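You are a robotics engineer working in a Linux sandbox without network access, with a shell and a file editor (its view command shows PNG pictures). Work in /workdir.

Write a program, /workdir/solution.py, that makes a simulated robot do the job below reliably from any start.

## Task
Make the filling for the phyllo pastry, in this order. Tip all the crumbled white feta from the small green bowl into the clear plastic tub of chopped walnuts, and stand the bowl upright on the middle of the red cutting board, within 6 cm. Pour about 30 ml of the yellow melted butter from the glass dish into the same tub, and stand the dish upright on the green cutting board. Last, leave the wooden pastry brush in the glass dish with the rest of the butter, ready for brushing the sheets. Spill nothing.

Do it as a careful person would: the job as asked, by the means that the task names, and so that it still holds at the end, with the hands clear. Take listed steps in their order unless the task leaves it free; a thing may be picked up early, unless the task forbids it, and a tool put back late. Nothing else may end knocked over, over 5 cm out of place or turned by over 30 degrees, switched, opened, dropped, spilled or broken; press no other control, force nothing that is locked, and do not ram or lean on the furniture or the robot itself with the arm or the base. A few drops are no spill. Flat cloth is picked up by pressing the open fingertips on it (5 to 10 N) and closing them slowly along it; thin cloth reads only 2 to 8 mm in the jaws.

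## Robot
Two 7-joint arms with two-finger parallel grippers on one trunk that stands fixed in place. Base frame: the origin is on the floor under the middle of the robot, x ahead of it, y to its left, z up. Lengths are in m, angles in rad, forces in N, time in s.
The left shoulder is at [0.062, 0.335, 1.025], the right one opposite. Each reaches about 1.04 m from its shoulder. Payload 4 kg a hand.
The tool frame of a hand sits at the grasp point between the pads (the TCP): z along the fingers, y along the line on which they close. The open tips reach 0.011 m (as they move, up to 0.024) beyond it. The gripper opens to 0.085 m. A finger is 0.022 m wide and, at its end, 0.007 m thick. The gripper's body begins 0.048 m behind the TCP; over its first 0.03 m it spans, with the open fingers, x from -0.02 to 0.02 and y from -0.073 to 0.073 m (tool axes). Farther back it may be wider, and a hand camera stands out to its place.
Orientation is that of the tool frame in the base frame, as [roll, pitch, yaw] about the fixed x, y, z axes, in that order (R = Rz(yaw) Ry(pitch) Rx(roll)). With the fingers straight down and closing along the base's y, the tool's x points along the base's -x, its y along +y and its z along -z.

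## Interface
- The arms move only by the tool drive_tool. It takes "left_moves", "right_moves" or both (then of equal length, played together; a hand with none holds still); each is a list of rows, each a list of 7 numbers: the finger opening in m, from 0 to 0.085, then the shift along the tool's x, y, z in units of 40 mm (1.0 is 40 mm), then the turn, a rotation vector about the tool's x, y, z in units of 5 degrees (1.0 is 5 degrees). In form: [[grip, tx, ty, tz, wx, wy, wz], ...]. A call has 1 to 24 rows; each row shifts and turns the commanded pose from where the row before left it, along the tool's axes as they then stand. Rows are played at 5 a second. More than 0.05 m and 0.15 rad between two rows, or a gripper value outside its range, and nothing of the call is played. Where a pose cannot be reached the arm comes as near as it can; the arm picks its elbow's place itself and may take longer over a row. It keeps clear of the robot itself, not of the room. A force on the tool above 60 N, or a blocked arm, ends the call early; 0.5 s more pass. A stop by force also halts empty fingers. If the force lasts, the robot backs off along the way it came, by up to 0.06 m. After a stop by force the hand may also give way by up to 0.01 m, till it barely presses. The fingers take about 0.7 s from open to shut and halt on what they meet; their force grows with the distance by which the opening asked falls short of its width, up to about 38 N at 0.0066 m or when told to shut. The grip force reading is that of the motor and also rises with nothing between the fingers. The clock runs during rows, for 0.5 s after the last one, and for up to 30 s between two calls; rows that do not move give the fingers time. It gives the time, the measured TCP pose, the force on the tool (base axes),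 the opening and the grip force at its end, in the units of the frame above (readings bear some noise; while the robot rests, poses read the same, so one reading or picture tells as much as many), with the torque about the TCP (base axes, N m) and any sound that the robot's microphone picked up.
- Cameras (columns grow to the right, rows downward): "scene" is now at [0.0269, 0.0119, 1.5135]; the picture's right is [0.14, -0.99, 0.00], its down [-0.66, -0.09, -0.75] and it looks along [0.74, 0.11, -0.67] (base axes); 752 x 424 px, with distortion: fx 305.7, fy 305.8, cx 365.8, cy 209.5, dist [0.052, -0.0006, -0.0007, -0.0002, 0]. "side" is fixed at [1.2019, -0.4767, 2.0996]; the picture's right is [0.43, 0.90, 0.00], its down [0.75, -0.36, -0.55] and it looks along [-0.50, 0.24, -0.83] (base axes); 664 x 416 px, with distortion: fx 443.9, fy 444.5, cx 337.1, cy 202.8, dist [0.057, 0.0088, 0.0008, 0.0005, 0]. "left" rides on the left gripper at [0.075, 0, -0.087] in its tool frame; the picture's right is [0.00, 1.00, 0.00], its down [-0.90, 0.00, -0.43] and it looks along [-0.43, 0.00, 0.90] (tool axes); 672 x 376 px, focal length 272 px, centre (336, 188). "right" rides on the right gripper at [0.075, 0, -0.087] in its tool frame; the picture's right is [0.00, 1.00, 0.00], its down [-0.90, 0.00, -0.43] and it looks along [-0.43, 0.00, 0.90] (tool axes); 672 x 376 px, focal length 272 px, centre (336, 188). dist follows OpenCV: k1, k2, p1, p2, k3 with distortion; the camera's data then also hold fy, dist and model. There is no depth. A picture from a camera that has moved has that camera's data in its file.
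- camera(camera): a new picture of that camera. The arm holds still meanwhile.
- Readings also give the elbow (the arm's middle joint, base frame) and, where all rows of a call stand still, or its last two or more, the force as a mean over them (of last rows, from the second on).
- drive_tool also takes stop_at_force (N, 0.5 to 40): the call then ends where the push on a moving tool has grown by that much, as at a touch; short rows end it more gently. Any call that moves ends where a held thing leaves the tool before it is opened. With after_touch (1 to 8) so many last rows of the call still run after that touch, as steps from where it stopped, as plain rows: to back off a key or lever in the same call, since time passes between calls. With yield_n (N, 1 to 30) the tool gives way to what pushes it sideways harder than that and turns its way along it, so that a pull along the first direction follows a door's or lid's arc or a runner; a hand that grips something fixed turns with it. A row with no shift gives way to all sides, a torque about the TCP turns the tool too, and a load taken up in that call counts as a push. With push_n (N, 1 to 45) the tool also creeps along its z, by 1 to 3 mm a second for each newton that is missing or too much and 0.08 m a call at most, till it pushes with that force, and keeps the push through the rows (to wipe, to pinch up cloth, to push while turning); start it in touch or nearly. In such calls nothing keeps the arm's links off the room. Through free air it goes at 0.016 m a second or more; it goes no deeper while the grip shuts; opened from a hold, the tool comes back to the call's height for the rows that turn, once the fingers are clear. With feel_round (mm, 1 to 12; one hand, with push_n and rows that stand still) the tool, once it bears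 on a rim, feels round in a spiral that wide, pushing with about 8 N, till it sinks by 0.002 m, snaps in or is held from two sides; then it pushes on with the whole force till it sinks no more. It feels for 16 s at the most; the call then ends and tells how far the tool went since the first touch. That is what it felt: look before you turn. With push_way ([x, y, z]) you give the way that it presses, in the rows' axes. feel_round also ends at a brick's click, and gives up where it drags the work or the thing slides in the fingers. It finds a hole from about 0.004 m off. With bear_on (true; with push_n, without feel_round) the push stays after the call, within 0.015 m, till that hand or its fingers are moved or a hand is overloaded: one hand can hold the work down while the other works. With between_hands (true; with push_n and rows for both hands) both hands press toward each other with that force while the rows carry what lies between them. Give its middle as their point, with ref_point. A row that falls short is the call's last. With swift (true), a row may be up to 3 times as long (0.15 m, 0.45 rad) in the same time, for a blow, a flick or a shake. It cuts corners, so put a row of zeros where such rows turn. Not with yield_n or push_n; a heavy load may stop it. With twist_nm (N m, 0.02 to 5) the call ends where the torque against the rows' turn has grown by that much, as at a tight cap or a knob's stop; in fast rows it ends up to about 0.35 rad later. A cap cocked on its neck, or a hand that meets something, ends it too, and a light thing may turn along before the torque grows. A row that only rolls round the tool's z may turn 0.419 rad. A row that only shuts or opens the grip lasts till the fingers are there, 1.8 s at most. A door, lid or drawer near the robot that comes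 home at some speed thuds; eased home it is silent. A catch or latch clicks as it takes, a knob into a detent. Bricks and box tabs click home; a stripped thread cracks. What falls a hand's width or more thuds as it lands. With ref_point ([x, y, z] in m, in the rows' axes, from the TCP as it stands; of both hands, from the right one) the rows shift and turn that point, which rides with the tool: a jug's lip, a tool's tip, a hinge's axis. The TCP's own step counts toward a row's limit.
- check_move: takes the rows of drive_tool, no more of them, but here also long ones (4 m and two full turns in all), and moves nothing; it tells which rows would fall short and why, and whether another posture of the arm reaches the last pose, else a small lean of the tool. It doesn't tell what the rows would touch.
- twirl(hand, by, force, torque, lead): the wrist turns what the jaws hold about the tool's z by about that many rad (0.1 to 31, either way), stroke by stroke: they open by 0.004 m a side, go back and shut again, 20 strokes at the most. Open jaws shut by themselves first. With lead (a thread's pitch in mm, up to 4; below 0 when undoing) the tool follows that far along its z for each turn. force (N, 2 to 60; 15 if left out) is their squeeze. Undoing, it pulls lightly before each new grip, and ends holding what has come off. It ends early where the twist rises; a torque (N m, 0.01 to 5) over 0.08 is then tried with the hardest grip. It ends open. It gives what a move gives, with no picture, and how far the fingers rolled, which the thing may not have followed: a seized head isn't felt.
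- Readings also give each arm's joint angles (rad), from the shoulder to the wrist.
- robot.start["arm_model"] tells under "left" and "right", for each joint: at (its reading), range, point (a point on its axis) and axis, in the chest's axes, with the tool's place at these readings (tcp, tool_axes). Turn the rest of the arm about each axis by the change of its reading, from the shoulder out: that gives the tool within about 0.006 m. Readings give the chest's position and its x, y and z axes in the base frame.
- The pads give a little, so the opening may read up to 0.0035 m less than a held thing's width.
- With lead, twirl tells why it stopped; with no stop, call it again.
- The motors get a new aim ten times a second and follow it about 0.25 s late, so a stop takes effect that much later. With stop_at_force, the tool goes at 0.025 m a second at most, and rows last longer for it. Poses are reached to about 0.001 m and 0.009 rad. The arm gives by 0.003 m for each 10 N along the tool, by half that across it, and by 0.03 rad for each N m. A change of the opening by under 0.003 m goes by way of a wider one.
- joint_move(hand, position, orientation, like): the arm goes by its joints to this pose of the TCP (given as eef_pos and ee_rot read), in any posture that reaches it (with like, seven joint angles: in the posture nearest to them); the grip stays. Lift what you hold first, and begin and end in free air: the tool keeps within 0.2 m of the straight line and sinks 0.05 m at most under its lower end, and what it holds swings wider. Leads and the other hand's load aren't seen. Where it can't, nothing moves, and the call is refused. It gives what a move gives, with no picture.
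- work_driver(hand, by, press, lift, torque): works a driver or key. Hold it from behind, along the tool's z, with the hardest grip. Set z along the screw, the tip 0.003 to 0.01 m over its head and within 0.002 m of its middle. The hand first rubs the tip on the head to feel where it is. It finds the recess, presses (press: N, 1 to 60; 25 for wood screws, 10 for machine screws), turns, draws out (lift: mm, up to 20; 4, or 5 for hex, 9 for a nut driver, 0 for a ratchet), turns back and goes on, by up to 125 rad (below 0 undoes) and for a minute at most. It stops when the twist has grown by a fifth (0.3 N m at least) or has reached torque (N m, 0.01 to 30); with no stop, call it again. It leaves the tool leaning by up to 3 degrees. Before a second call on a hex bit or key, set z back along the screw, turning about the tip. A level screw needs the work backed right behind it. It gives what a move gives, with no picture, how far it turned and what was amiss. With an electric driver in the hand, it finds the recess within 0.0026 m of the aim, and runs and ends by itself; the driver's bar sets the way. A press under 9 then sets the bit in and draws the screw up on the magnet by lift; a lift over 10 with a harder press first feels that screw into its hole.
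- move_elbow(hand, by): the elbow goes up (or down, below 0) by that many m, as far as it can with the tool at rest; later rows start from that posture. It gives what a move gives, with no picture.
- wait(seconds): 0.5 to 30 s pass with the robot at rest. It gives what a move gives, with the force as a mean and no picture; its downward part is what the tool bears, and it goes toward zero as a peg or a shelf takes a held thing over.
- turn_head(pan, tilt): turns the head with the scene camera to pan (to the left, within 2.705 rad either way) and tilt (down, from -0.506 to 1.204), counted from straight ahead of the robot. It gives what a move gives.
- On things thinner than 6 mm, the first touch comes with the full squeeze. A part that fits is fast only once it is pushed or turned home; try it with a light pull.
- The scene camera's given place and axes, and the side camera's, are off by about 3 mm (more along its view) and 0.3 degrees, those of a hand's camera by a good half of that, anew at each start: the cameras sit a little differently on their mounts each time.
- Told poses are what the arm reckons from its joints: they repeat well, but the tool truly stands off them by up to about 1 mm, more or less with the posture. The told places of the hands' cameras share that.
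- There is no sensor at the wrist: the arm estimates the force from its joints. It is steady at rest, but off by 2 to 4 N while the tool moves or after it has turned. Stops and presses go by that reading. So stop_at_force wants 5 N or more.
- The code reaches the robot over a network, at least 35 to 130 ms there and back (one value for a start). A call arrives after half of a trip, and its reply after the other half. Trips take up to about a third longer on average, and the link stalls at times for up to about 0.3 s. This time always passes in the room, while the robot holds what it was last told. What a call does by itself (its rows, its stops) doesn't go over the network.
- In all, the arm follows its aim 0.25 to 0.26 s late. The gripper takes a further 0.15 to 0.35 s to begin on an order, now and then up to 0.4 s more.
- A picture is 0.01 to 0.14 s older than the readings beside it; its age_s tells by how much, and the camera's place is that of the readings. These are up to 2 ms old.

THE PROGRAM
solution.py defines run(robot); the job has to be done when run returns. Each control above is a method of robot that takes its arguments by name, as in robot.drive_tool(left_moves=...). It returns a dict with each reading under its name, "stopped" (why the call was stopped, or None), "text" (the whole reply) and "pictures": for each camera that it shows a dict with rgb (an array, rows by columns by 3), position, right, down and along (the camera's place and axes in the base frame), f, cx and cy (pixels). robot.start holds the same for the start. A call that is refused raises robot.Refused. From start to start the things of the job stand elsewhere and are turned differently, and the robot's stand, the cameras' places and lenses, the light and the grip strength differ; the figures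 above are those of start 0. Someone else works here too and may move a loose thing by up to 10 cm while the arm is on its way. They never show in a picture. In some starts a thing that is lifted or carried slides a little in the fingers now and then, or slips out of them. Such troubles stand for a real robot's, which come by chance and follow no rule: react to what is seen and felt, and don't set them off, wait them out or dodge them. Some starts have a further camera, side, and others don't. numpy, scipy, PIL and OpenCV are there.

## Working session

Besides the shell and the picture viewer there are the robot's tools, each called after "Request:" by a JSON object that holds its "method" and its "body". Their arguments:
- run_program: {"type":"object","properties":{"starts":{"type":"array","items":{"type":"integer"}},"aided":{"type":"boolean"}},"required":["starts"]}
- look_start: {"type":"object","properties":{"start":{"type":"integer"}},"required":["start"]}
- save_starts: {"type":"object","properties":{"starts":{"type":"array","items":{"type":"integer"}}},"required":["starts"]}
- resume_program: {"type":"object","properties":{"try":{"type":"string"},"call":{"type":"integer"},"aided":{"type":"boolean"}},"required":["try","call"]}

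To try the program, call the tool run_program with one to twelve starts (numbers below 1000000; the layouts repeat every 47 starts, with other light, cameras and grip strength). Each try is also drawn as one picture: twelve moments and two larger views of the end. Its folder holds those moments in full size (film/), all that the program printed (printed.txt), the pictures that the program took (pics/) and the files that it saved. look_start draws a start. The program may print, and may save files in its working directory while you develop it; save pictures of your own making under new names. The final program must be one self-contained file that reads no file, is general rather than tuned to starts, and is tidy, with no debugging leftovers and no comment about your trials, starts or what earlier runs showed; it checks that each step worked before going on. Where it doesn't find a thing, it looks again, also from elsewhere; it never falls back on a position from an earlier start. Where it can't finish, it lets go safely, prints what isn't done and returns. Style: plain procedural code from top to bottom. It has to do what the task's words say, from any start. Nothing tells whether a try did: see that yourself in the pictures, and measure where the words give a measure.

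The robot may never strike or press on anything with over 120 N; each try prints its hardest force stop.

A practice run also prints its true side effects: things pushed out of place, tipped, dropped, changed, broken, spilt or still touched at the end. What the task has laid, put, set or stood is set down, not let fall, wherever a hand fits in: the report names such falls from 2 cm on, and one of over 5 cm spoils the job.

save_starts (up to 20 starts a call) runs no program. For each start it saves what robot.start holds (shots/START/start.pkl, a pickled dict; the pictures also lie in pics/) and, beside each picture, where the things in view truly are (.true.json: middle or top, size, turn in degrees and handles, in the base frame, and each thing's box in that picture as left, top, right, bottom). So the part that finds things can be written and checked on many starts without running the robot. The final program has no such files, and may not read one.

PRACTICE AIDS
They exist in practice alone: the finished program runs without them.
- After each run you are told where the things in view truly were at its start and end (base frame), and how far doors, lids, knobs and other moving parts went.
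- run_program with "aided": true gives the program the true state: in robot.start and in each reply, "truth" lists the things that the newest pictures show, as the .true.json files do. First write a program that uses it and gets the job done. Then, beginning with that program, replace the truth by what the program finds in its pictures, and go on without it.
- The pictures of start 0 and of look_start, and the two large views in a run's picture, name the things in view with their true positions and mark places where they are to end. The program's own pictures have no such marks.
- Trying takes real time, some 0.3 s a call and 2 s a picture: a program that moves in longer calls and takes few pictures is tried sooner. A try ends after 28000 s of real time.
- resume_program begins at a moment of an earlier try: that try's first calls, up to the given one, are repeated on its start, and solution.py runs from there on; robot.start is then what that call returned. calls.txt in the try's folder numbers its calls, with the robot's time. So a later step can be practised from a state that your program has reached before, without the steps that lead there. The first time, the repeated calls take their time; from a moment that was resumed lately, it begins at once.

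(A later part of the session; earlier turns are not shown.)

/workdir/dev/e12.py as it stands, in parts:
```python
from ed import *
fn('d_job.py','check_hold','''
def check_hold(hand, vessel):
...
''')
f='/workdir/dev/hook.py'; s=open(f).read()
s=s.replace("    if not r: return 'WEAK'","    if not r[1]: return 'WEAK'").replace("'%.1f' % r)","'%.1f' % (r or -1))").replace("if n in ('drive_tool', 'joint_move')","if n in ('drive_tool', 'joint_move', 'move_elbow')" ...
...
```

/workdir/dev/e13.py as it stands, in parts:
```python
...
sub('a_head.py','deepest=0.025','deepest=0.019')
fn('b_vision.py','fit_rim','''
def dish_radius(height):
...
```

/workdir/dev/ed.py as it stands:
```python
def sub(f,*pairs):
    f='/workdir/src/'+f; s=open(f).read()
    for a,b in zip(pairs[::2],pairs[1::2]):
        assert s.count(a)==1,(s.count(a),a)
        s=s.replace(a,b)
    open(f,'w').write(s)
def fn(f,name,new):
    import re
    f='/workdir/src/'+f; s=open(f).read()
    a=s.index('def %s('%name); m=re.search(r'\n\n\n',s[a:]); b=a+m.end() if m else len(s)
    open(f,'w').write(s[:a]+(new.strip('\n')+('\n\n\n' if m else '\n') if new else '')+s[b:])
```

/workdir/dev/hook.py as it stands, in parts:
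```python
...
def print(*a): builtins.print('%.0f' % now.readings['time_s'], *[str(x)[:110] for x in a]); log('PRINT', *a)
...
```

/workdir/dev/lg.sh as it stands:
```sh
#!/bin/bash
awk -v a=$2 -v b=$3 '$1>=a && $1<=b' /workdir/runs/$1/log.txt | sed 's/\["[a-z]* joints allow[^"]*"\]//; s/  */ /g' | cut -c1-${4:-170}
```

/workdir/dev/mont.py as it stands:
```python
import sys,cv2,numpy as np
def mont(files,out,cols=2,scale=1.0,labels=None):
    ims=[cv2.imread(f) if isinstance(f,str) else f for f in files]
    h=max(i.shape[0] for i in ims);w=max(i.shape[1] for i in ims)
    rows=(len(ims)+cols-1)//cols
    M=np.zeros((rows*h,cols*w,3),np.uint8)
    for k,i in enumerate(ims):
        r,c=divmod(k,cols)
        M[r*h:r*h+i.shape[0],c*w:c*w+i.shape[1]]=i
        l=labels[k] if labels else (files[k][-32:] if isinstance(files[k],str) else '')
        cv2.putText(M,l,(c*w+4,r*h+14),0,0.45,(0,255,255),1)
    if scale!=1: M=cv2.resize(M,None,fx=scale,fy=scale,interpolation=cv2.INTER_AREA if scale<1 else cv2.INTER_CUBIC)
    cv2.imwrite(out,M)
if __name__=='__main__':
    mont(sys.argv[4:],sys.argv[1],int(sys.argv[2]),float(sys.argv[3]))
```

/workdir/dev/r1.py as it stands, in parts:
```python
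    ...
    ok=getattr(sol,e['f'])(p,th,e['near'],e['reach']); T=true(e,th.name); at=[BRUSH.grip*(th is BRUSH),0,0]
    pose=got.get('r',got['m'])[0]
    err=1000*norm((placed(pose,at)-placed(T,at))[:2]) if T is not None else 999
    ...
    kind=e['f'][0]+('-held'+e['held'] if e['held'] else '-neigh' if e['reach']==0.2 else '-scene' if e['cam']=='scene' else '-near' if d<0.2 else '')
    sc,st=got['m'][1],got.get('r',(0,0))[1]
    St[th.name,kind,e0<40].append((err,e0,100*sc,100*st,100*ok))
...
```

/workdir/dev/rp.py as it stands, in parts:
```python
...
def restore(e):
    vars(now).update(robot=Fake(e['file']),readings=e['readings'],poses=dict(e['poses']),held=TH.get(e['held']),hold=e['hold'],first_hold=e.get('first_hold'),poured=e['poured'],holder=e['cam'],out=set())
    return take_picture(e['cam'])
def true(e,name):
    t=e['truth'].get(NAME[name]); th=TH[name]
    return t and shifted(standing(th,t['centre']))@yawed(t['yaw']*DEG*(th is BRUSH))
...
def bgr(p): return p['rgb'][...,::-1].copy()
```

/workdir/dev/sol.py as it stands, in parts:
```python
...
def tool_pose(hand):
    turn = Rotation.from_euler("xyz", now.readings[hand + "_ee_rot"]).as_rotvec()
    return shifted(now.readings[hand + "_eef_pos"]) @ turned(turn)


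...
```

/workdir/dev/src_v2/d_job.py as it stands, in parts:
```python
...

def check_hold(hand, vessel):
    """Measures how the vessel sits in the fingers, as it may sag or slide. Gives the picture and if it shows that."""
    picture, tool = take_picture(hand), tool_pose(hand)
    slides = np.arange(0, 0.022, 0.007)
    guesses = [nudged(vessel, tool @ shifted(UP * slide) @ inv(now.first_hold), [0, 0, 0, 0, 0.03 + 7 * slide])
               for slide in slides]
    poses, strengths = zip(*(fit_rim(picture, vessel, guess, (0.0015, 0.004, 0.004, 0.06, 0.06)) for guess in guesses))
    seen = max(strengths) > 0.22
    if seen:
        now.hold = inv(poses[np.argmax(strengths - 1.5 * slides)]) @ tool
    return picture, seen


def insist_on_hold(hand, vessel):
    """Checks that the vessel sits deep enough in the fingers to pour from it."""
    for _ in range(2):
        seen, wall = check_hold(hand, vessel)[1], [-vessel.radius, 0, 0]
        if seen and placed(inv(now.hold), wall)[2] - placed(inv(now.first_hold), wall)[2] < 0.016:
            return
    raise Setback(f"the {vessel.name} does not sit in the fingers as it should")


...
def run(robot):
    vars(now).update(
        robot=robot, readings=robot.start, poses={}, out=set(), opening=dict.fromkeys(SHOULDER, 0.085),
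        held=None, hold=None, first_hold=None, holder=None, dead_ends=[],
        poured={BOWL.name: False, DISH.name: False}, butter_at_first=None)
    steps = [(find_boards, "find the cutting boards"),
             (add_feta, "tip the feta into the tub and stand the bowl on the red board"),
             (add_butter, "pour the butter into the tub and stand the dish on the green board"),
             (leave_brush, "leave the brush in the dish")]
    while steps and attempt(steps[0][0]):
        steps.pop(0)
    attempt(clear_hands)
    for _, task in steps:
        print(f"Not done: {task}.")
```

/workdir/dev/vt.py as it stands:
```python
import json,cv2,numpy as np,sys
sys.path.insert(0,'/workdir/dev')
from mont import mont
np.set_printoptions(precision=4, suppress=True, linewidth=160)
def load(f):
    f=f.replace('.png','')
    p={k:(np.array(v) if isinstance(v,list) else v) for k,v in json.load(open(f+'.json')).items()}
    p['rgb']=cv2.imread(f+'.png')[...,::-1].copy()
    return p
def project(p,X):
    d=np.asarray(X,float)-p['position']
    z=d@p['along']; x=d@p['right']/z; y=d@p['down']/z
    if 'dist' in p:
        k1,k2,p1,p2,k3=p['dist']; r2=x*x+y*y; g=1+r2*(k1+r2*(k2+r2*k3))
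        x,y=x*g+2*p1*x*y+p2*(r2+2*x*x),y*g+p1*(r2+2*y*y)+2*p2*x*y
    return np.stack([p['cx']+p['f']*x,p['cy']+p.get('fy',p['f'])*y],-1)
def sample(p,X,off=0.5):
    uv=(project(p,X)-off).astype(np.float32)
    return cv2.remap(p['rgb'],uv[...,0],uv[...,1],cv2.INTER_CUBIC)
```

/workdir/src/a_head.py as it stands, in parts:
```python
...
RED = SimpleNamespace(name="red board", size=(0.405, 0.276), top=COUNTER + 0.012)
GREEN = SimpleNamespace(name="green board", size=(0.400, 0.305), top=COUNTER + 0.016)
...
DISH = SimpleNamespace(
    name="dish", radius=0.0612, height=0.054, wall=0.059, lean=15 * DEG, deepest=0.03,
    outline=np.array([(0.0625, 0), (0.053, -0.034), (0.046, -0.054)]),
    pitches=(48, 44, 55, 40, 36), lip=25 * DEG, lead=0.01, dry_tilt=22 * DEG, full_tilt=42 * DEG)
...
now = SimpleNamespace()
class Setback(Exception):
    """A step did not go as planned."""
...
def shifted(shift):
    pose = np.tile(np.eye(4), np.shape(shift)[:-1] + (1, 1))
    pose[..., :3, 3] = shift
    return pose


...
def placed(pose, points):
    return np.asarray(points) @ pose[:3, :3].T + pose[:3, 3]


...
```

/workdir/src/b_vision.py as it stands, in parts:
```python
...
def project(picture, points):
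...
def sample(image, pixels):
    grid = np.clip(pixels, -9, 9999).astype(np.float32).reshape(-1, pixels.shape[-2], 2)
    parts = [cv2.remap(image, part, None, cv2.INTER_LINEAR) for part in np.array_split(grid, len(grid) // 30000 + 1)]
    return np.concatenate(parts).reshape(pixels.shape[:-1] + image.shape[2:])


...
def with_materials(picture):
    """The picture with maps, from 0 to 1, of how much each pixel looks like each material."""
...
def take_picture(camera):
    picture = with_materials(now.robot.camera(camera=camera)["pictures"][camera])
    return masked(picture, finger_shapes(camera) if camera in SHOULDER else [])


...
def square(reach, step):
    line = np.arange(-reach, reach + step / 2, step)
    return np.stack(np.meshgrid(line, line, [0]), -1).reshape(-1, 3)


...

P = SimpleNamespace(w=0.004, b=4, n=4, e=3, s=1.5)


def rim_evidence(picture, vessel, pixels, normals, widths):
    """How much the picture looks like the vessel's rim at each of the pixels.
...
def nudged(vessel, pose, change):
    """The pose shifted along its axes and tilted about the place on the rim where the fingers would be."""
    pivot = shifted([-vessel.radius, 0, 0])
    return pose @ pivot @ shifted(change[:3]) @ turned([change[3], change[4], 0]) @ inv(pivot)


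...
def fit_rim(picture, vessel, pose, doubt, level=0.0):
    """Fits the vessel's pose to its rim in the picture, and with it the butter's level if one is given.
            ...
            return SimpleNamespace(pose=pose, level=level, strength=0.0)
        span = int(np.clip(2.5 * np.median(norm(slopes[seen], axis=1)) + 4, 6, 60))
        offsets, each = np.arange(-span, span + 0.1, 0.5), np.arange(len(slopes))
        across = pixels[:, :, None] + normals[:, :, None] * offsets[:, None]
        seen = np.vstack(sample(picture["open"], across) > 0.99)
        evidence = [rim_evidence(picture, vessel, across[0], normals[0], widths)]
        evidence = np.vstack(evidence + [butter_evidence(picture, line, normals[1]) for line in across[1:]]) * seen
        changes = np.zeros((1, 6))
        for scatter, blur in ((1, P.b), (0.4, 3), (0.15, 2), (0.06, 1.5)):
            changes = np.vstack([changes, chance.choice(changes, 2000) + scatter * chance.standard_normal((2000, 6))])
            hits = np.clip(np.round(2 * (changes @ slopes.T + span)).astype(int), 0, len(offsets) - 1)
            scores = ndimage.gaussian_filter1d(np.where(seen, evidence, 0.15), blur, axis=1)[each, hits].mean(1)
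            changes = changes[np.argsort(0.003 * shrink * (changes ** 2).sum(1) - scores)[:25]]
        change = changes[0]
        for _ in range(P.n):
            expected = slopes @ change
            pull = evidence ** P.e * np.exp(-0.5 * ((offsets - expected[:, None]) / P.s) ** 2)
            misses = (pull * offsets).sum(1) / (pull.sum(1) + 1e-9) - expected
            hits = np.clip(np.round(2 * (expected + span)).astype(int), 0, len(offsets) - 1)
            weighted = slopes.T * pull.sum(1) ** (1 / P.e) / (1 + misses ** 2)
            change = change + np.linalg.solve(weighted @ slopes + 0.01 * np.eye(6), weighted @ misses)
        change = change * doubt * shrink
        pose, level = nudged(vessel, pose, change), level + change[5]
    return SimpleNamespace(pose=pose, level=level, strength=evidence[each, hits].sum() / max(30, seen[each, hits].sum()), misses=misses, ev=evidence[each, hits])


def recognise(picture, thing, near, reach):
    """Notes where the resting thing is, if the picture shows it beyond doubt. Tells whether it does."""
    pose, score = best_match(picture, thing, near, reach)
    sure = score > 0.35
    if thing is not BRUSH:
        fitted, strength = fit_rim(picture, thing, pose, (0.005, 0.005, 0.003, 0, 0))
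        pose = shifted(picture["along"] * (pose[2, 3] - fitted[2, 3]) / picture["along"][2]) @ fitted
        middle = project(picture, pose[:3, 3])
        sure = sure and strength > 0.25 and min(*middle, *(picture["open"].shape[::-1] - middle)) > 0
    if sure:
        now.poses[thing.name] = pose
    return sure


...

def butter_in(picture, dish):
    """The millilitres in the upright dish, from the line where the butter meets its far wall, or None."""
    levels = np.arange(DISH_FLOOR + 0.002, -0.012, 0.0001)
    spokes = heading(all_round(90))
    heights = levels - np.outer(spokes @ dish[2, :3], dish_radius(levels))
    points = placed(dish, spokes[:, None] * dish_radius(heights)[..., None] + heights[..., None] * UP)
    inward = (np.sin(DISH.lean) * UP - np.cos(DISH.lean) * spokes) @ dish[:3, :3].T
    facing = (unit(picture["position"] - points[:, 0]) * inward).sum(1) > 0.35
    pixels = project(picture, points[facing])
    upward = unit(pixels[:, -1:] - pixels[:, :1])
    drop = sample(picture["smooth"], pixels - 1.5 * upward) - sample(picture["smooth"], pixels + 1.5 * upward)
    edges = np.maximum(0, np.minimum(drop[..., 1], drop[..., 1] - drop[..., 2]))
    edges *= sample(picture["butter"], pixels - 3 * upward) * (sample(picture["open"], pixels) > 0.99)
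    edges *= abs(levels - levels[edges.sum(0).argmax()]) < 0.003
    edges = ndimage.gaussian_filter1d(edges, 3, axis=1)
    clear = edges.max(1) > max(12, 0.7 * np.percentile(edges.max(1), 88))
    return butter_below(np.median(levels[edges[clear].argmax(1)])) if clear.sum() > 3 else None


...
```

```bash
cd /workdir/dev; cat r5.py; cat > /tmp/e.py <<'EOF'
import sys; sys.path.insert(0,'/workdir/dev')
from ed import *
sub('b_vision.py',
'P = SimpleNamespace(w=0.004, b=4, n=4, e=3, s=1.5)\n\n\n','',
'P.w *','0.005 *','(1, P.b)','(1, 4)','range(P.n)','range(8)','evidence ** P.e','evidence ** 2','/ P.s)','/ 2.5)',
'pull.sum(1) ** (1 / P.e)','np.sqrt(pull.sum(1))',
'''    return SimpleNamespace(pose=pose, level=level, strength=evidence[each, hits].sum() / max(30, seen[each, hits].sum()), misses=misses, ev=evidence[each, hits])
''','''    strength = evidence[each, hits].sum() / max(30, seen[each, hits].sum())
    return SimpleNamespace(pose=pose, level=level, strength=strength)
''',
'''        fitted, strength = fit_rim(picture, thing, pose, (0.005, 0.005, 0.003, 0, 0))
        pose = shifted(picture["along"] * (pose[2, 3] - fitted[2, 3]) / picture["along"][2]) @ fitted
''','''        fit = fit_rim(picture, thing, pose, (0.005, 0.005, 0.003, 0, 0))
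        pose = shifted(picture["along"] * (pose[2, 3] - fit.pose[2, 3]) / picture["along"][2]) @ fit.pose
''','sure and strength > 0.25','sure and fit.strength > 0.25')
fn('b_vision.py','butter_in','')
fn('d_job.py','check_hold','''
def slide_of(vessel, hold):
    """How far the vessel's wall has slid toward the fingertips since it was gripped."""
    wall = [-vessel.radius, 0, 0]
    return placed(inv(hold), wall)[2] - placed(inv(now.first_hold), wall)[2]


def check_hold(hand, vessel):
    """Measures how the vessel sits in the fingers, as it may sag or slide. Gives the picture and if it shows that."""
    picture, tool = take_picture(hand), tool_pose(hand)
    guesses = [nudged(vessel, tool @ shifted([slide / 4, 0, slide]) @ inv(now.first_hold), [0, 0, 0, 0, 0.03 + 7 * slide])
               for slide in (0, 0.007, 0.014, 0.021)]
    fits = [fit_rim(picture, vessel, guess, (0.0015, 0.004, 0.004, 0.06, 0.06), now.level * (vessel is DISH))
            for guess in guesses + [tool @ inv(now.hold)]]
    before = slide_of(vessel, now.hold)
    best = max(fits, key=lambda fit: fit.strength - 2 * abs(slide_of(vessel, inv(fit.pose) @ tool) - before))
    if best.strength > 0.22:
        now.hold, now.level = inv(best.pose) @ tool, best.level or now.level
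    return picture, best.strength > 0.22
''')
fn('d_job.py','insist_on_hold','''
def insist_on_hold(hand, vessel):
    """Checks that the vessel sits deep enough in the fingers to pour from it."""
    for _ in range(2):
        if check_hold(hand, vessel)[1] and slide_of(vessel, now.hold) < 0.016:
            return
    raise Setback(f"the {vessel.name} does not sit in the fingers as it should")
''')
sub('d_job.py','butter_at_first=None)','level=-0.034, butter_at_first=None)')
EOF
python3 /tmp/e.py; ./build.sh
sed -i "s/pose=got.get('r',got\['m'\])\[0\]/pose=got['r'].pose if 'r' in got else got['m'][0]/; s/got.get('r',(0,0))\[1\]/(got['r'].strength if 'r' in got else 0)/" r1.py
sed -i "s/holder=e\['cam'\],/holder=e['cam'],level=e.get('level',-0.034),/" rp.py
(time python3 r1.py tub,bowl,dish '017*' '020*') 2>&1 | tail -40
```

```text
from rp import *
import collections,time
def cache(pats):
    out=[]
    for e in events(pats):
        if e['f']=='check_hold' and NAME[e['args'][1]] in e['truth']:
            if e.get('first_hold') is None:
                if not out or out[-1]['run']!=e['run'] or out[-1]['args'][1]!=e['args'][1]: nominal=e['hold']
                e['first_hold']=nominal
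            out.append(e)
    return out
def evaluate(E,name,fit,show=False):
    v=TH[name]; R=collections.defaultdict(list); t0=time.time()
    for e in E:
        if e['args'][1]!=name: continue
        p=restore(e); t=e['truth'][NAME[name]]; tool=tool_pose(e['cam'])
        T,s=fit(p,v,tool,e['first_hold'])
        try: V=(butter_in(p,T) or -1) if t['tilt']<12 and v is DISH else 0
        except Setback: V=-1
        err=1000*(placed(T,[0,0,-0.026 if v is DISH else -0.028])-t['centre'])@np.column_stack([p['right'],p['down'],p['along']])
        R[e['run'],e['cam']].append([*err,tilt_of(T)/DEG-t['tilt'],s,V,t['tilt'],e['n']+1])
    D=np.vstack([np.array(r)[:,:4]-np.median(r,0)[:4] for r in R.values()]); A=np.vstack(list(R.values()))
    print(name,len(A),'abs rms',np.sqrt((A[:,:4]**2).mean(0)),'max',abs(A[:,:4]).max(0),'| rel rms',np.sqrt((D**2).mean(0)),'max',abs(D).max(0),'s',(100*np.percentile(A[:,4],[0,10,50])).round(),'%.2fs'%((time.time()-t0)/len(A)))
    if show:
        for k,r in R.items(): print(k[0][1:].replace('_start','s'),' '.join(('%d:%.0f(%+.1f)'%(x[7],x[5],x[3]) if x[5] else '[%+.1f]'%x[3]) for x in r))
    return R
def single(p,v,tool,H): return fit_rim(p,v,tool@inv(H),(0.0015,0.004,0.004,0.06,0.06))
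def multi(p,v,tool,H):
    f=[fit_rim(p,v,nudged(v,tool@shifted([0,0,s])@inv(H),[0,0,0,0,0.03+7*s]),(0.0015,0.004,0.004,0.06,0.06)) for s in (0,0.007,0.014,0.021)]
    return f[int(np.argmax([x[1]-0.01*i for i,x in enumerate(f)]))]
if __name__=='__main__':
    E=cache(sys.argv[1:])
    for n in('bowl','dish'):
        evaluate(E,n,single); evaluate(E,n,multi,n=='dish')
bowl g True 21 err [ 2.8 13.2] coarse [ 2.8 13.2] like [82. 91. 99.] rim [0. 0. 0.] ok 100%
bowl r True 30 err [2.  6.7] coarse [2.1 3.6] like [ 77.  96. 100.] rim [63. 74. 82.] ok 100%
bowl r-near True 47 err [2.1 5. ] coarse [2.4 5. ] like [89. 93. 96.] rim [62. 71. 77.] ok 100%
bowl r-neigh False 118 err [534.9 784.8] coarse [539.4 807.1] like [ 0.  1. 37.] rim [ 0.  8. 30.] ok 0%
bowl r-neigh True 25 err [ 2.4 11.2] coarse [2.3 4.6] like [ 58.  98. 100.] rim [61. 66. 78.] ok 96%
dish g True 15 err [3.3 7.9] coarse [3.3 7.9] like [ 82.  97. 100.] rim [0. 0. 0.] ok 100%
dish r True 23 err [1.5 3.1] coarse [2.  4.9] like [78. 85. 97.] rim [42. 53. 66.] ok 100%
dish r-heldbrush True 21 err [1.5 3. ] coarse [1.9 5.1] like [ 86.  99. 100.] rim [53. 58. 66.] ok 100%
dish r-near True 43 err [1.8 5.8] coarse [2.1 6.4] like [75. 89. 92.] rim [31. 56. 73.] ok 100%
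dish r-neigh False 141 err [443.9 745.2] coarse [443.5 745.2] like [-1.  4. 36.] rim [ 0. 14. 42.] ok 0%
dish r-neigh True 6 err [1.8 4.1] coarse [5.4 8.1] like [ 79.  91. 100.] rim [39. 46. 54.] ok 100%
tub g-scene False 1 err [652.3 652.3] coarse [652.3 652.3] like [61. 61. 61.] rim [0. 0. 0.] ok 100%
tub g-scene True 21 err [ 6.1 16.9] coarse [ 6.1 16.9] like [68. 79. 87.] rim [0. 0. 0.] ok 100%
tub r True 47 err [1.8 3.6] coarse [3.2 5.8] like [ 97.  99. 100.] rim [30. 51. 65.] ok 100%
tub r-heldbowl True 25 err [2.6 5.5] coarse [3.4 6. ] like [86. 95. 99.] rim [53. 64. 73.] ok 100%
tub r-helddish True 21 err [2.4 4. ] coarse [4.8 8.1] like [ 94.  98. 100.] rim [42. 51. 69.] ok 100%
tub r-neigh False 107 err [388.4 754.4] coarse [384.  756.8] like [-2. 28. 72.] rim [ 0. 14. 42.] ok 0%
tub r-neigh True 15 err [ 2.7 37.1] coarse [12.2 34.8] like [16. 74. 93.] rim [25. 64. 71.] ok 80%
4 bad

real	2m23.304s
user	2m37.681s
sys	0m1.898s
```

```bash
cd /workdir/dev; ./lg.sh 020_start17 0 60 | grep -v drive | head -30; ls ../runs/020_start17/pics | head -12; python3 -c "
import cv2,glob,numpy as np
fs=sorted(glob.glob('../runs/020_start17/pics/*scene.png'))
print(fs)
cv2.imwrite('m2.png',np.vstack([cv2.imread(f) for f in fs[:3]]))"
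```

```text
 0.0 joint l [0.3599, 0.6597, 1.2497] [-0.7 0. 0.1 1.3 -0. 1.4 0. ] el 1.44 F 7 w 0.0852 0.1 
 8.0 joint r [0.3598, -0.6598, 1.25] [-0.2 0. 0.6 1.3 -0. 1.4 0. ] el 1.45 F 3 w 0.0852 0.0 
 25.5 SEE 5 glimpse tub True [0.544 0.267 1.023] err 652.3 WRONG
 25.5 SEE 5 glimpse brush True [ 0.693 -0.279 0.957] err 6.4
 29.8 SEE 6 recognise brush True [ 0.696 -0.284 0.957] err 2.0
 33.5 SEE 7 recognise brush True [ 0.696 -0.286 0.957] err 1.8
 52.3 SEE 8 recognise brush True [ 0.682 -0.02 0.957] err 3.1
 55.6 SEE 9 recognise tub True [0.544 0.269 1.023] err 2.2
 59.4 SEE 10 glimpse bowl True [ 0.963 -0.183 0.996] err 4.0
000_left.json
000_left.png
000_right.json
000_right.png
000_scene.json
000_scene.png
000_side.json
000_side.png
006_scene.json
006_scene.png
008_scene.json
008_scene.png
['../runs/020_start17/pics/000_scene.png', '../runs/020_start17/pics/006_scene.png', '../runs/020_start17/pics/008_scene.png', '../runs/020_start17/pics/010_scene.png', '../runs/020_start17/pics/012_scene.png', '../runs/020_start17/pics/014_scene.png']
```

View /workdir/dev/m2.png

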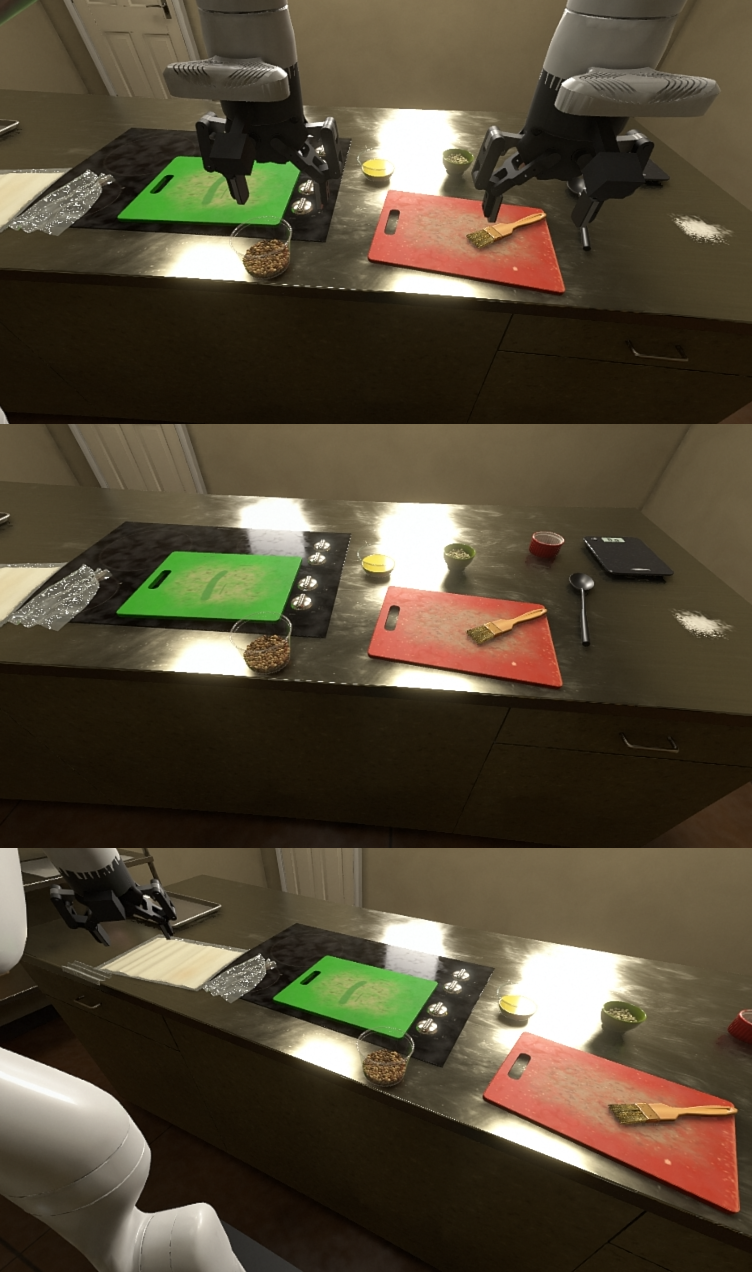

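```bash
cd /workdir/dev; ls ../shots | tr '\n' ' '; cat > b1.py <<'EOF'
from rp import *
def board_try(picture,board):
    grid = square(1.1, 0.003) + [0.3, 0, board.top]
    side = round(len(grid) ** 0.5)
    coloured = sample(picture[board.name], project(picture, grid.reshape(side, side, 3))) > 0.5
    coloured = ndimage.binary_opening(coloured, iterations=2)
    patches = ndimage.label(ndimage.binary_dilation(coloured, iterations=2))[0] * coloured
    if not coloured.any(): return np.zeros(2)
    points = grid[patches.ravel() == np.bincount(patches[coloured]).argmax(), :2]
    middle, size, angle = cv2.minAreaRect(points.astype(np.float32))
    return 1000*(np.sort(size)[::-1]-board.size)
ims=[]
for f in sorted(glob.glob('../runs/020_start17/pics/*scene.png'))[1:]:
    p=with_materials(load(f)); print(f[-14:],board_try(p,RED),board_try(p,GREEN))
    ims+=[bgr(p),cv2.merge([(255*p[k]).astype(np.uint8) for k in ('wood','green board','red board')])]
mont(ims[:4],'m1.png',2,1)
for r in sorted(glob.glob('../runs/0[12]*')): print(r[8:],len(glob.glob(r+'/pics/*scene.png'))-1,end='; ')
EOF
python3 b1.py
```

```text
0 1 10 11 12 13 14 15 16 17 18 19 2 20 21 22 23 24 25 26 27 28 29 3 30 31 32 33 34 4 5 6 7 8 9 /006_scene.png [ -0.7 -49.1] [4.8 4.1]
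/008_scene.png [ -1.  -54.2] [3.5 4.2]
/010_scene.png [ -0.4 -38.5] [-85.6   4.6]
/012_scene.png [-269.2 -161.9] [2.2 3. ]
/014_scene.png [  0.1 -16.7] [0. 0.]
010_start16 1; 010_start22 0; 010_start3 1; 011_start3 -1; 012_start3 -1; 013_start3 -1; 014_start0 1; 014_start1 3; 014_start10 1; 014_start15 2; 014_start20 1; 014_start8 1; 015_start0 -1; 016_start0 -1; 017_start0 1; 017_start11 1; 017_start2 1; 017_start3 1; 017_start34 1; 017_start4 1; 017_start5 1; 017_start6 1; 017_start7 1; 017_start9 1; 018_start0 1; 018_start6 1; 018_start7 1; 019_start7 1; 020_start12 1; 020_start13 1; 020_start14 1; 020_start16 1; 020_start17 5; 020_start18 1; 020_start19 1; 020_start21 1; 020_start22 1; 020_start23 1; 020_start24 1; 020_start5 1; 
```

View /workdir/dev/m1.png

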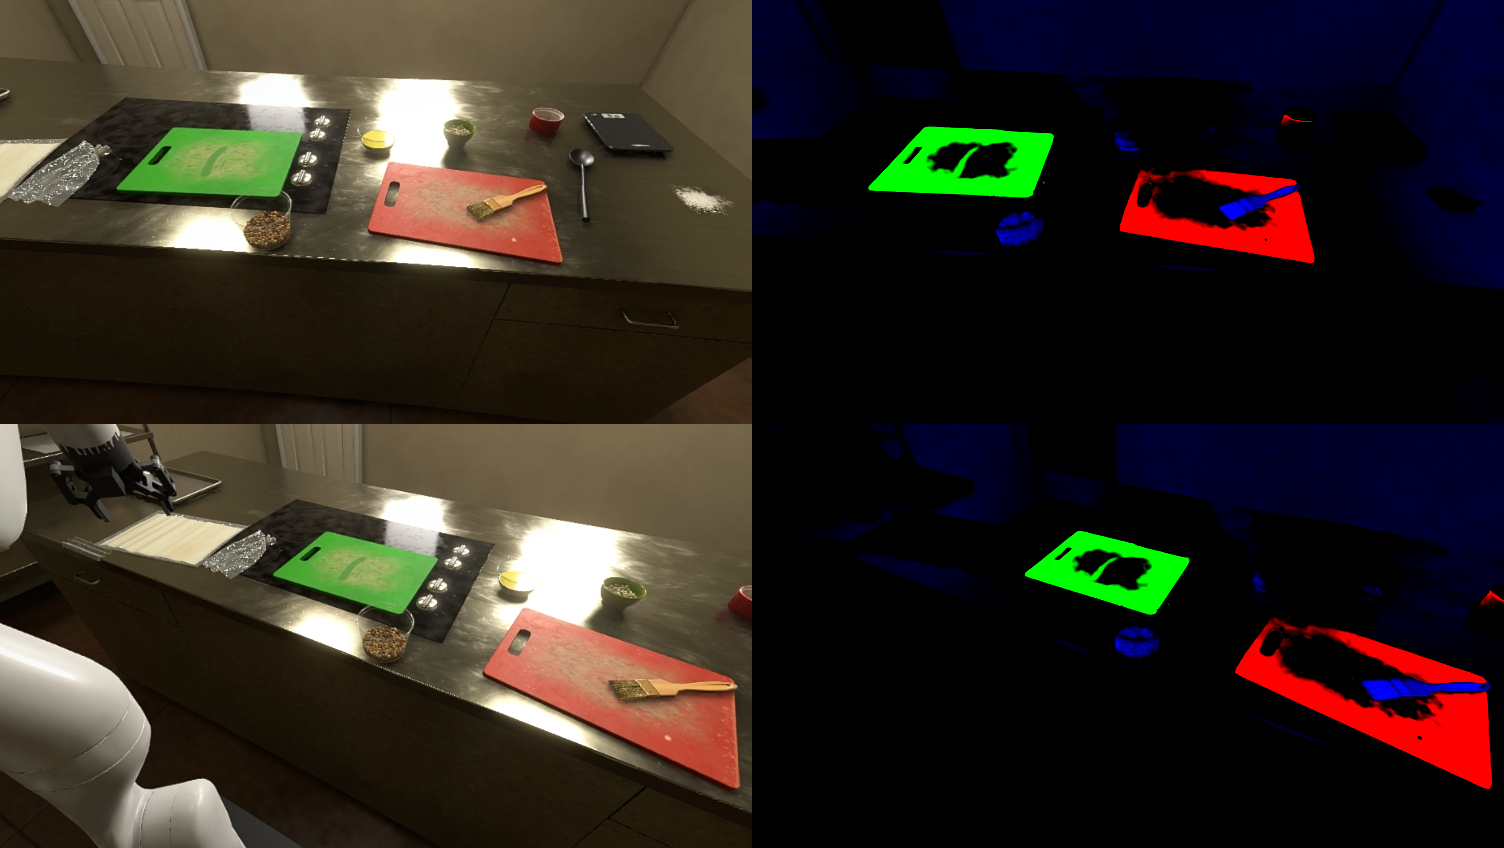

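Request:
{"method": "save_starts", "body": {"starts": [47,48,49,50,51,52,53,54,55,56,57,58,59,60,61,62,63,64,65,66]}}

```text
shots/47: start.pkl, pics/000_scene.true.json, pics/000_right.true.json, pics/000_left.true.json, pics/000_side.true.json
shots/48: start.pkl, pics/000_scene.true.json, pics/000_right.true.json, pics/000_left.true.json, pics/000_side.true.json
shots/49: start.pkl, pics/000_scene.true.json, pics/000_right.true.json, pics/000_left.true.json, pics/000_side.true.json
shots/50: start.pkl, pics/000_scene.true.json, pics/000_right.true.json, pics/000_left.true.json, pics/000_side.true.json
shots/51: start.pkl, pics/000_scene.true.json, pics/000_right.true.json, pics/000_left.true.json, pics/000_side.true.json
shots/52: start.pkl, pics/000_scene.true.json, pics/000_right.true.json, pics/000_left.true.json, pics/000_side.true.json
shots/53: start.pkl, pics/000_scene.true.json, pics/000_right.true.json, pics/000_left.true.json, pics/000_side.true.json
shots/54: start.pkl, pics/000_scene.true.json, pics/000_right.true.json, pics/000_left.true.json, pics/000_side.true.json
shots/55: start.pkl, pics/000_scene.true.json, pics/000_right.true.json, pics/000_left.true.json, pics/000_side.true.json
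shots/56: start.pkl, pics/000_scene.true.json, pics/000_right.true.json, pics/000_left.true.json, pics/000_side.true.json
shots/57: start.pkl, pics/000_scene.true.json, pics/000_right.true.json, pics/000_left.true.json, pics/000_side.true.json
shots/58: start.pkl, pics/000_scene.true.json, pics/000_right.true.json, pics/000_left.true.json, pics/000_side.true.json
shots/59: start.pkl, pics/000_scene.true.json, pics/000_right.true.json, pics/000_left.true.json, pics/000_side.true.json
shots/60: start.pkl, pics/000_scene.true.json, pics/000_right.true.json, pics/000_left.true.json, pics/000_side.true.json
shots/61: start.pkl, pics/000_scene.true.json, pics/000_right.true.json, pics/000_left.true.json, pics/000_side.true.json
shots/62: start.pkl, pics/000_scene.true.json, pics/000_right.true.json, pics/000_left.true.json, pics/000_side.true.json
shots/63: start.pkl, pics/000_scene.true.json, pics/000_right.true.json, pics/000_left.true.json, pics/000_side.true.json
shots/64: start.pkl, pics/000_scene.true.json, pics/000_right.true.json, pics/000_left.true.json, pics/000_side.true.json
shots/65: start.pkl, pics/000_scene.true.json, pics/000_right.true.json, pics/000_left.true.json, pics/000_side.true.json
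shots/66: start.pkl, pics/000_scene.true.json, pics/000_right.true.json, pics/000_left.true.json, pics/000_side.true.json
```

Request:
{"method": "save_starts", "body": {"starts": [67,68,69,70,71,72,73,74,75,76,77,78,79,80,81,111,158,205,95,109]}}

```text
shots/67: start.pkl, pics/000_scene.true.json, pics/000_right.true.json, pics/000_left.true.json, pics/000_side.true.json
shots/68: start.pkl, pics/000_scene.true.json, pics/000_right.true.json, pics/000_left.true.json, pics/000_side.true.json
shots/69: start.pkl, pics/000_scene.true.json, pics/000_right.true.json, pics/000_left.true.json, pics/000_side.true.json
shots/70: start.pkl, pics/000_scene.true.json, pics/000_right.true.json, pics/000_left.true.json, pics/000_side.true.json
shots/71: start.pkl, pics/000_scene.true.json, pics/000_right.true.json, pics/000_left.true.json, pics/000_side.true.json
shots/72: start.pkl, pics/000_scene.true.json, pics/000_right.true.json, pics/000_left.true.json, pics/000_side.true.json
shots/73: start.pkl, pics/000_scene.true.json, pics/000_right.true.json, pics/000_left.true.json, pics/000_side.true.json
shots/74: start.pkl, pics/000_scene.true.json, pics/000_right.true.json, pics/000_left.true.json, pics/000_side.true.json
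shots/75: start.pkl, pics/000_scene.true.json, pics/000_right.true.json, pics/000_left.true.json, pics/000_side.true.json
shots/76: start.pkl, pics/000_scene.true.json, pics/000_right.true.json, pics/000_left.true.json, pics/000_side.true.json
shots/77: start.pkl, pics/000_scene.true.json, pics/000_right.true.json, pics/000_left.true.json, pics/000_side.true.json
shots/78: start.pkl, pics/000_scene.true.json, pics/000_right.true.json, pics/000_left.true.json, pics/000_side.true.json
shots/79: start.pkl, pics/000_scene.true.json, pics/000_right.true.json, pics/000_left.true.json, pics/000_side.true.json
shots/80: start.pkl, pics/000_scene.true.json, pics/000_right.true.json, pics/000_left.true.json, pics/000_side.true.json
shots/81: start.pkl, pics/000_scene.true.json, pics/000_right.true.json, pics/000_left.true.json, pics/000_side.true.json
shots/111: start.pkl, pics/000_scene.true.json, pics/000_right.true.json, pics/000_left.true.json, pics/000_side.true.json
shots/158: start.pkl, pics/000_scene.true.json, pics/000_right.true.json, pics/000_left.true.json, pics/000_side.true.json
shots/205: start.pkl, pics/000_scene.true.json, pics/000_right.true.json, pics/000_left.true.json, pics/000_side.true.json
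shots/95: start.pkl, pics/000_scene.true.json, pics/000_right.true.json, pics/000_left.true.json, pics/000_side.true.json
shots/109: start.pkl, pics/000_scene.true.json, pics/000_right.true.json, pics/000_left.true.json, pics/000_side.true.json
```

```bash
cd /workdir; ls shots/17 shots/17/pics; python3 -c "
import json
for t in json.load(open('shots/17/pics/000_scene.true.json')): print(t)" | cut -c1-260
```

```text
shots/17:
pics
start.pkl

shots/17/pics:
000_left.json
000_left.png
000_left.true.json
000_right.json
000_right.png
000_right.true.json
000_scene.json
000_scene.png
000_scene.true.json
000_side.json
000_side.png
000_side.true.json
time_s
things
```

```bash
cd /workdir; python3 -c "
import json
for s in (17,64,111,158):
  for t in json.load(open('shots/%d/pics/000_scene.true.json'%s))['things']:
    if 'board' in t['name'] or 'brush' in t['name']: print(s,t)" | cut -c1-260; cd dev; python3 -c "
from vt import *
mont([cv2.imread('../shots/%d/pics/000_scene.png'%s) for s in (17,64,111,158,205,48,95,62,109)],'m1.png',3,0.7)"
```

```text
17 {'name': 'red cutting board', 'top': [0.674, -0.189, 0.952], 'size': [0.32, 0.26], 'yaw': 82.0}
17 {'name': 'green cutting board', 'top': [0.803, 0.465, 0.956], 'size': [0.37, 0.29], 'yaw': 90.0}
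17 {'name': 'pastry brush', 'centre': [0.694, -0.285, 0.957], 'size': [0.23, 0.045, 0.012], 'yaw': 121.0, 'tilt': 0, 'foot_top_z': [0.951, 0.964], 'box': [466, 213, 546, 249]}
64 {'name': 'red cutting board', 'top': [0.674, -0.189, 0.952], 'size': [0.32, 0.26], 'yaw': 82.0}
64 {'name': 'green cutting board', 'top': [0.803, 0.465, 0.956], 'size': [0.37, 0.29], 'yaw': 90.0}
64 {'name': 'pastry brush', 'centre': [0.694, -0.285, 0.957], 'size': [0.23, 0.045, 0.012], 'yaw': 121.0, 'tilt': 0, 'foot_top_z': [0.951, 0.964], 'box': [490, 247, 571, 279]}
111 {'name': 'red cutting board', 'top': [0.674, -0.189, 0.952], 'size': [0.32, 0.26], 'yaw': 82.0}
111 {'name': 'green cutting board', 'top': [0.803, 0.465, 0.956], 'size': [0.37, 0.29], 'yaw': 90.0}
111 {'name': 'pastry brush', 'centre': [0.694, -0.285, 0.957], 'size': [0.23, 0.045, 0.012], 'yaw': 121.0, 'tilt': 0, 'foot_top_z': [0.951, 0.964], 'box': [444, 215, 506, 243]}
111 {'name': 'cutting board', 'centre': [0.674, -0.169, 0.946], 'size': [0.405, 0.276, 0.012], 'yaw': 82.0, 'tilt': 0, 'foot_top_z': [0.94, 0.952], 'box': [369, 197, 520, 279]}
158 {'name': 'red cutting board', 'top': [0.674, -0.189, 0.952], 'size': [0.32, 0.26], 'yaw': 82.0}
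158 {'name': 'green cutting board', 'top': [0.803, 0.465, 0.956], 'size': [0.37, 0.29], 'yaw': 90.0}
158 {'name': 'pastry brush', 'centre': [0.694, -0.285, 0.957], 'size': [0.23, 0.045, 0.012], 'yaw': 121.0, 'tilt': 0, 'foot_top_z': [0.951, 0.964], 'box': [481, 235, 554, 262]}
158 {'name': 'cutting board', 'centre': [0.674, -0.169, 0.946], 'size': [0.405, 0.276, 0.012], 'yaw': 82.0, 'tilt': 0, 'foot_top_z': [0.94, 0.952], 'box': [396, 206, 569, 310]}
```

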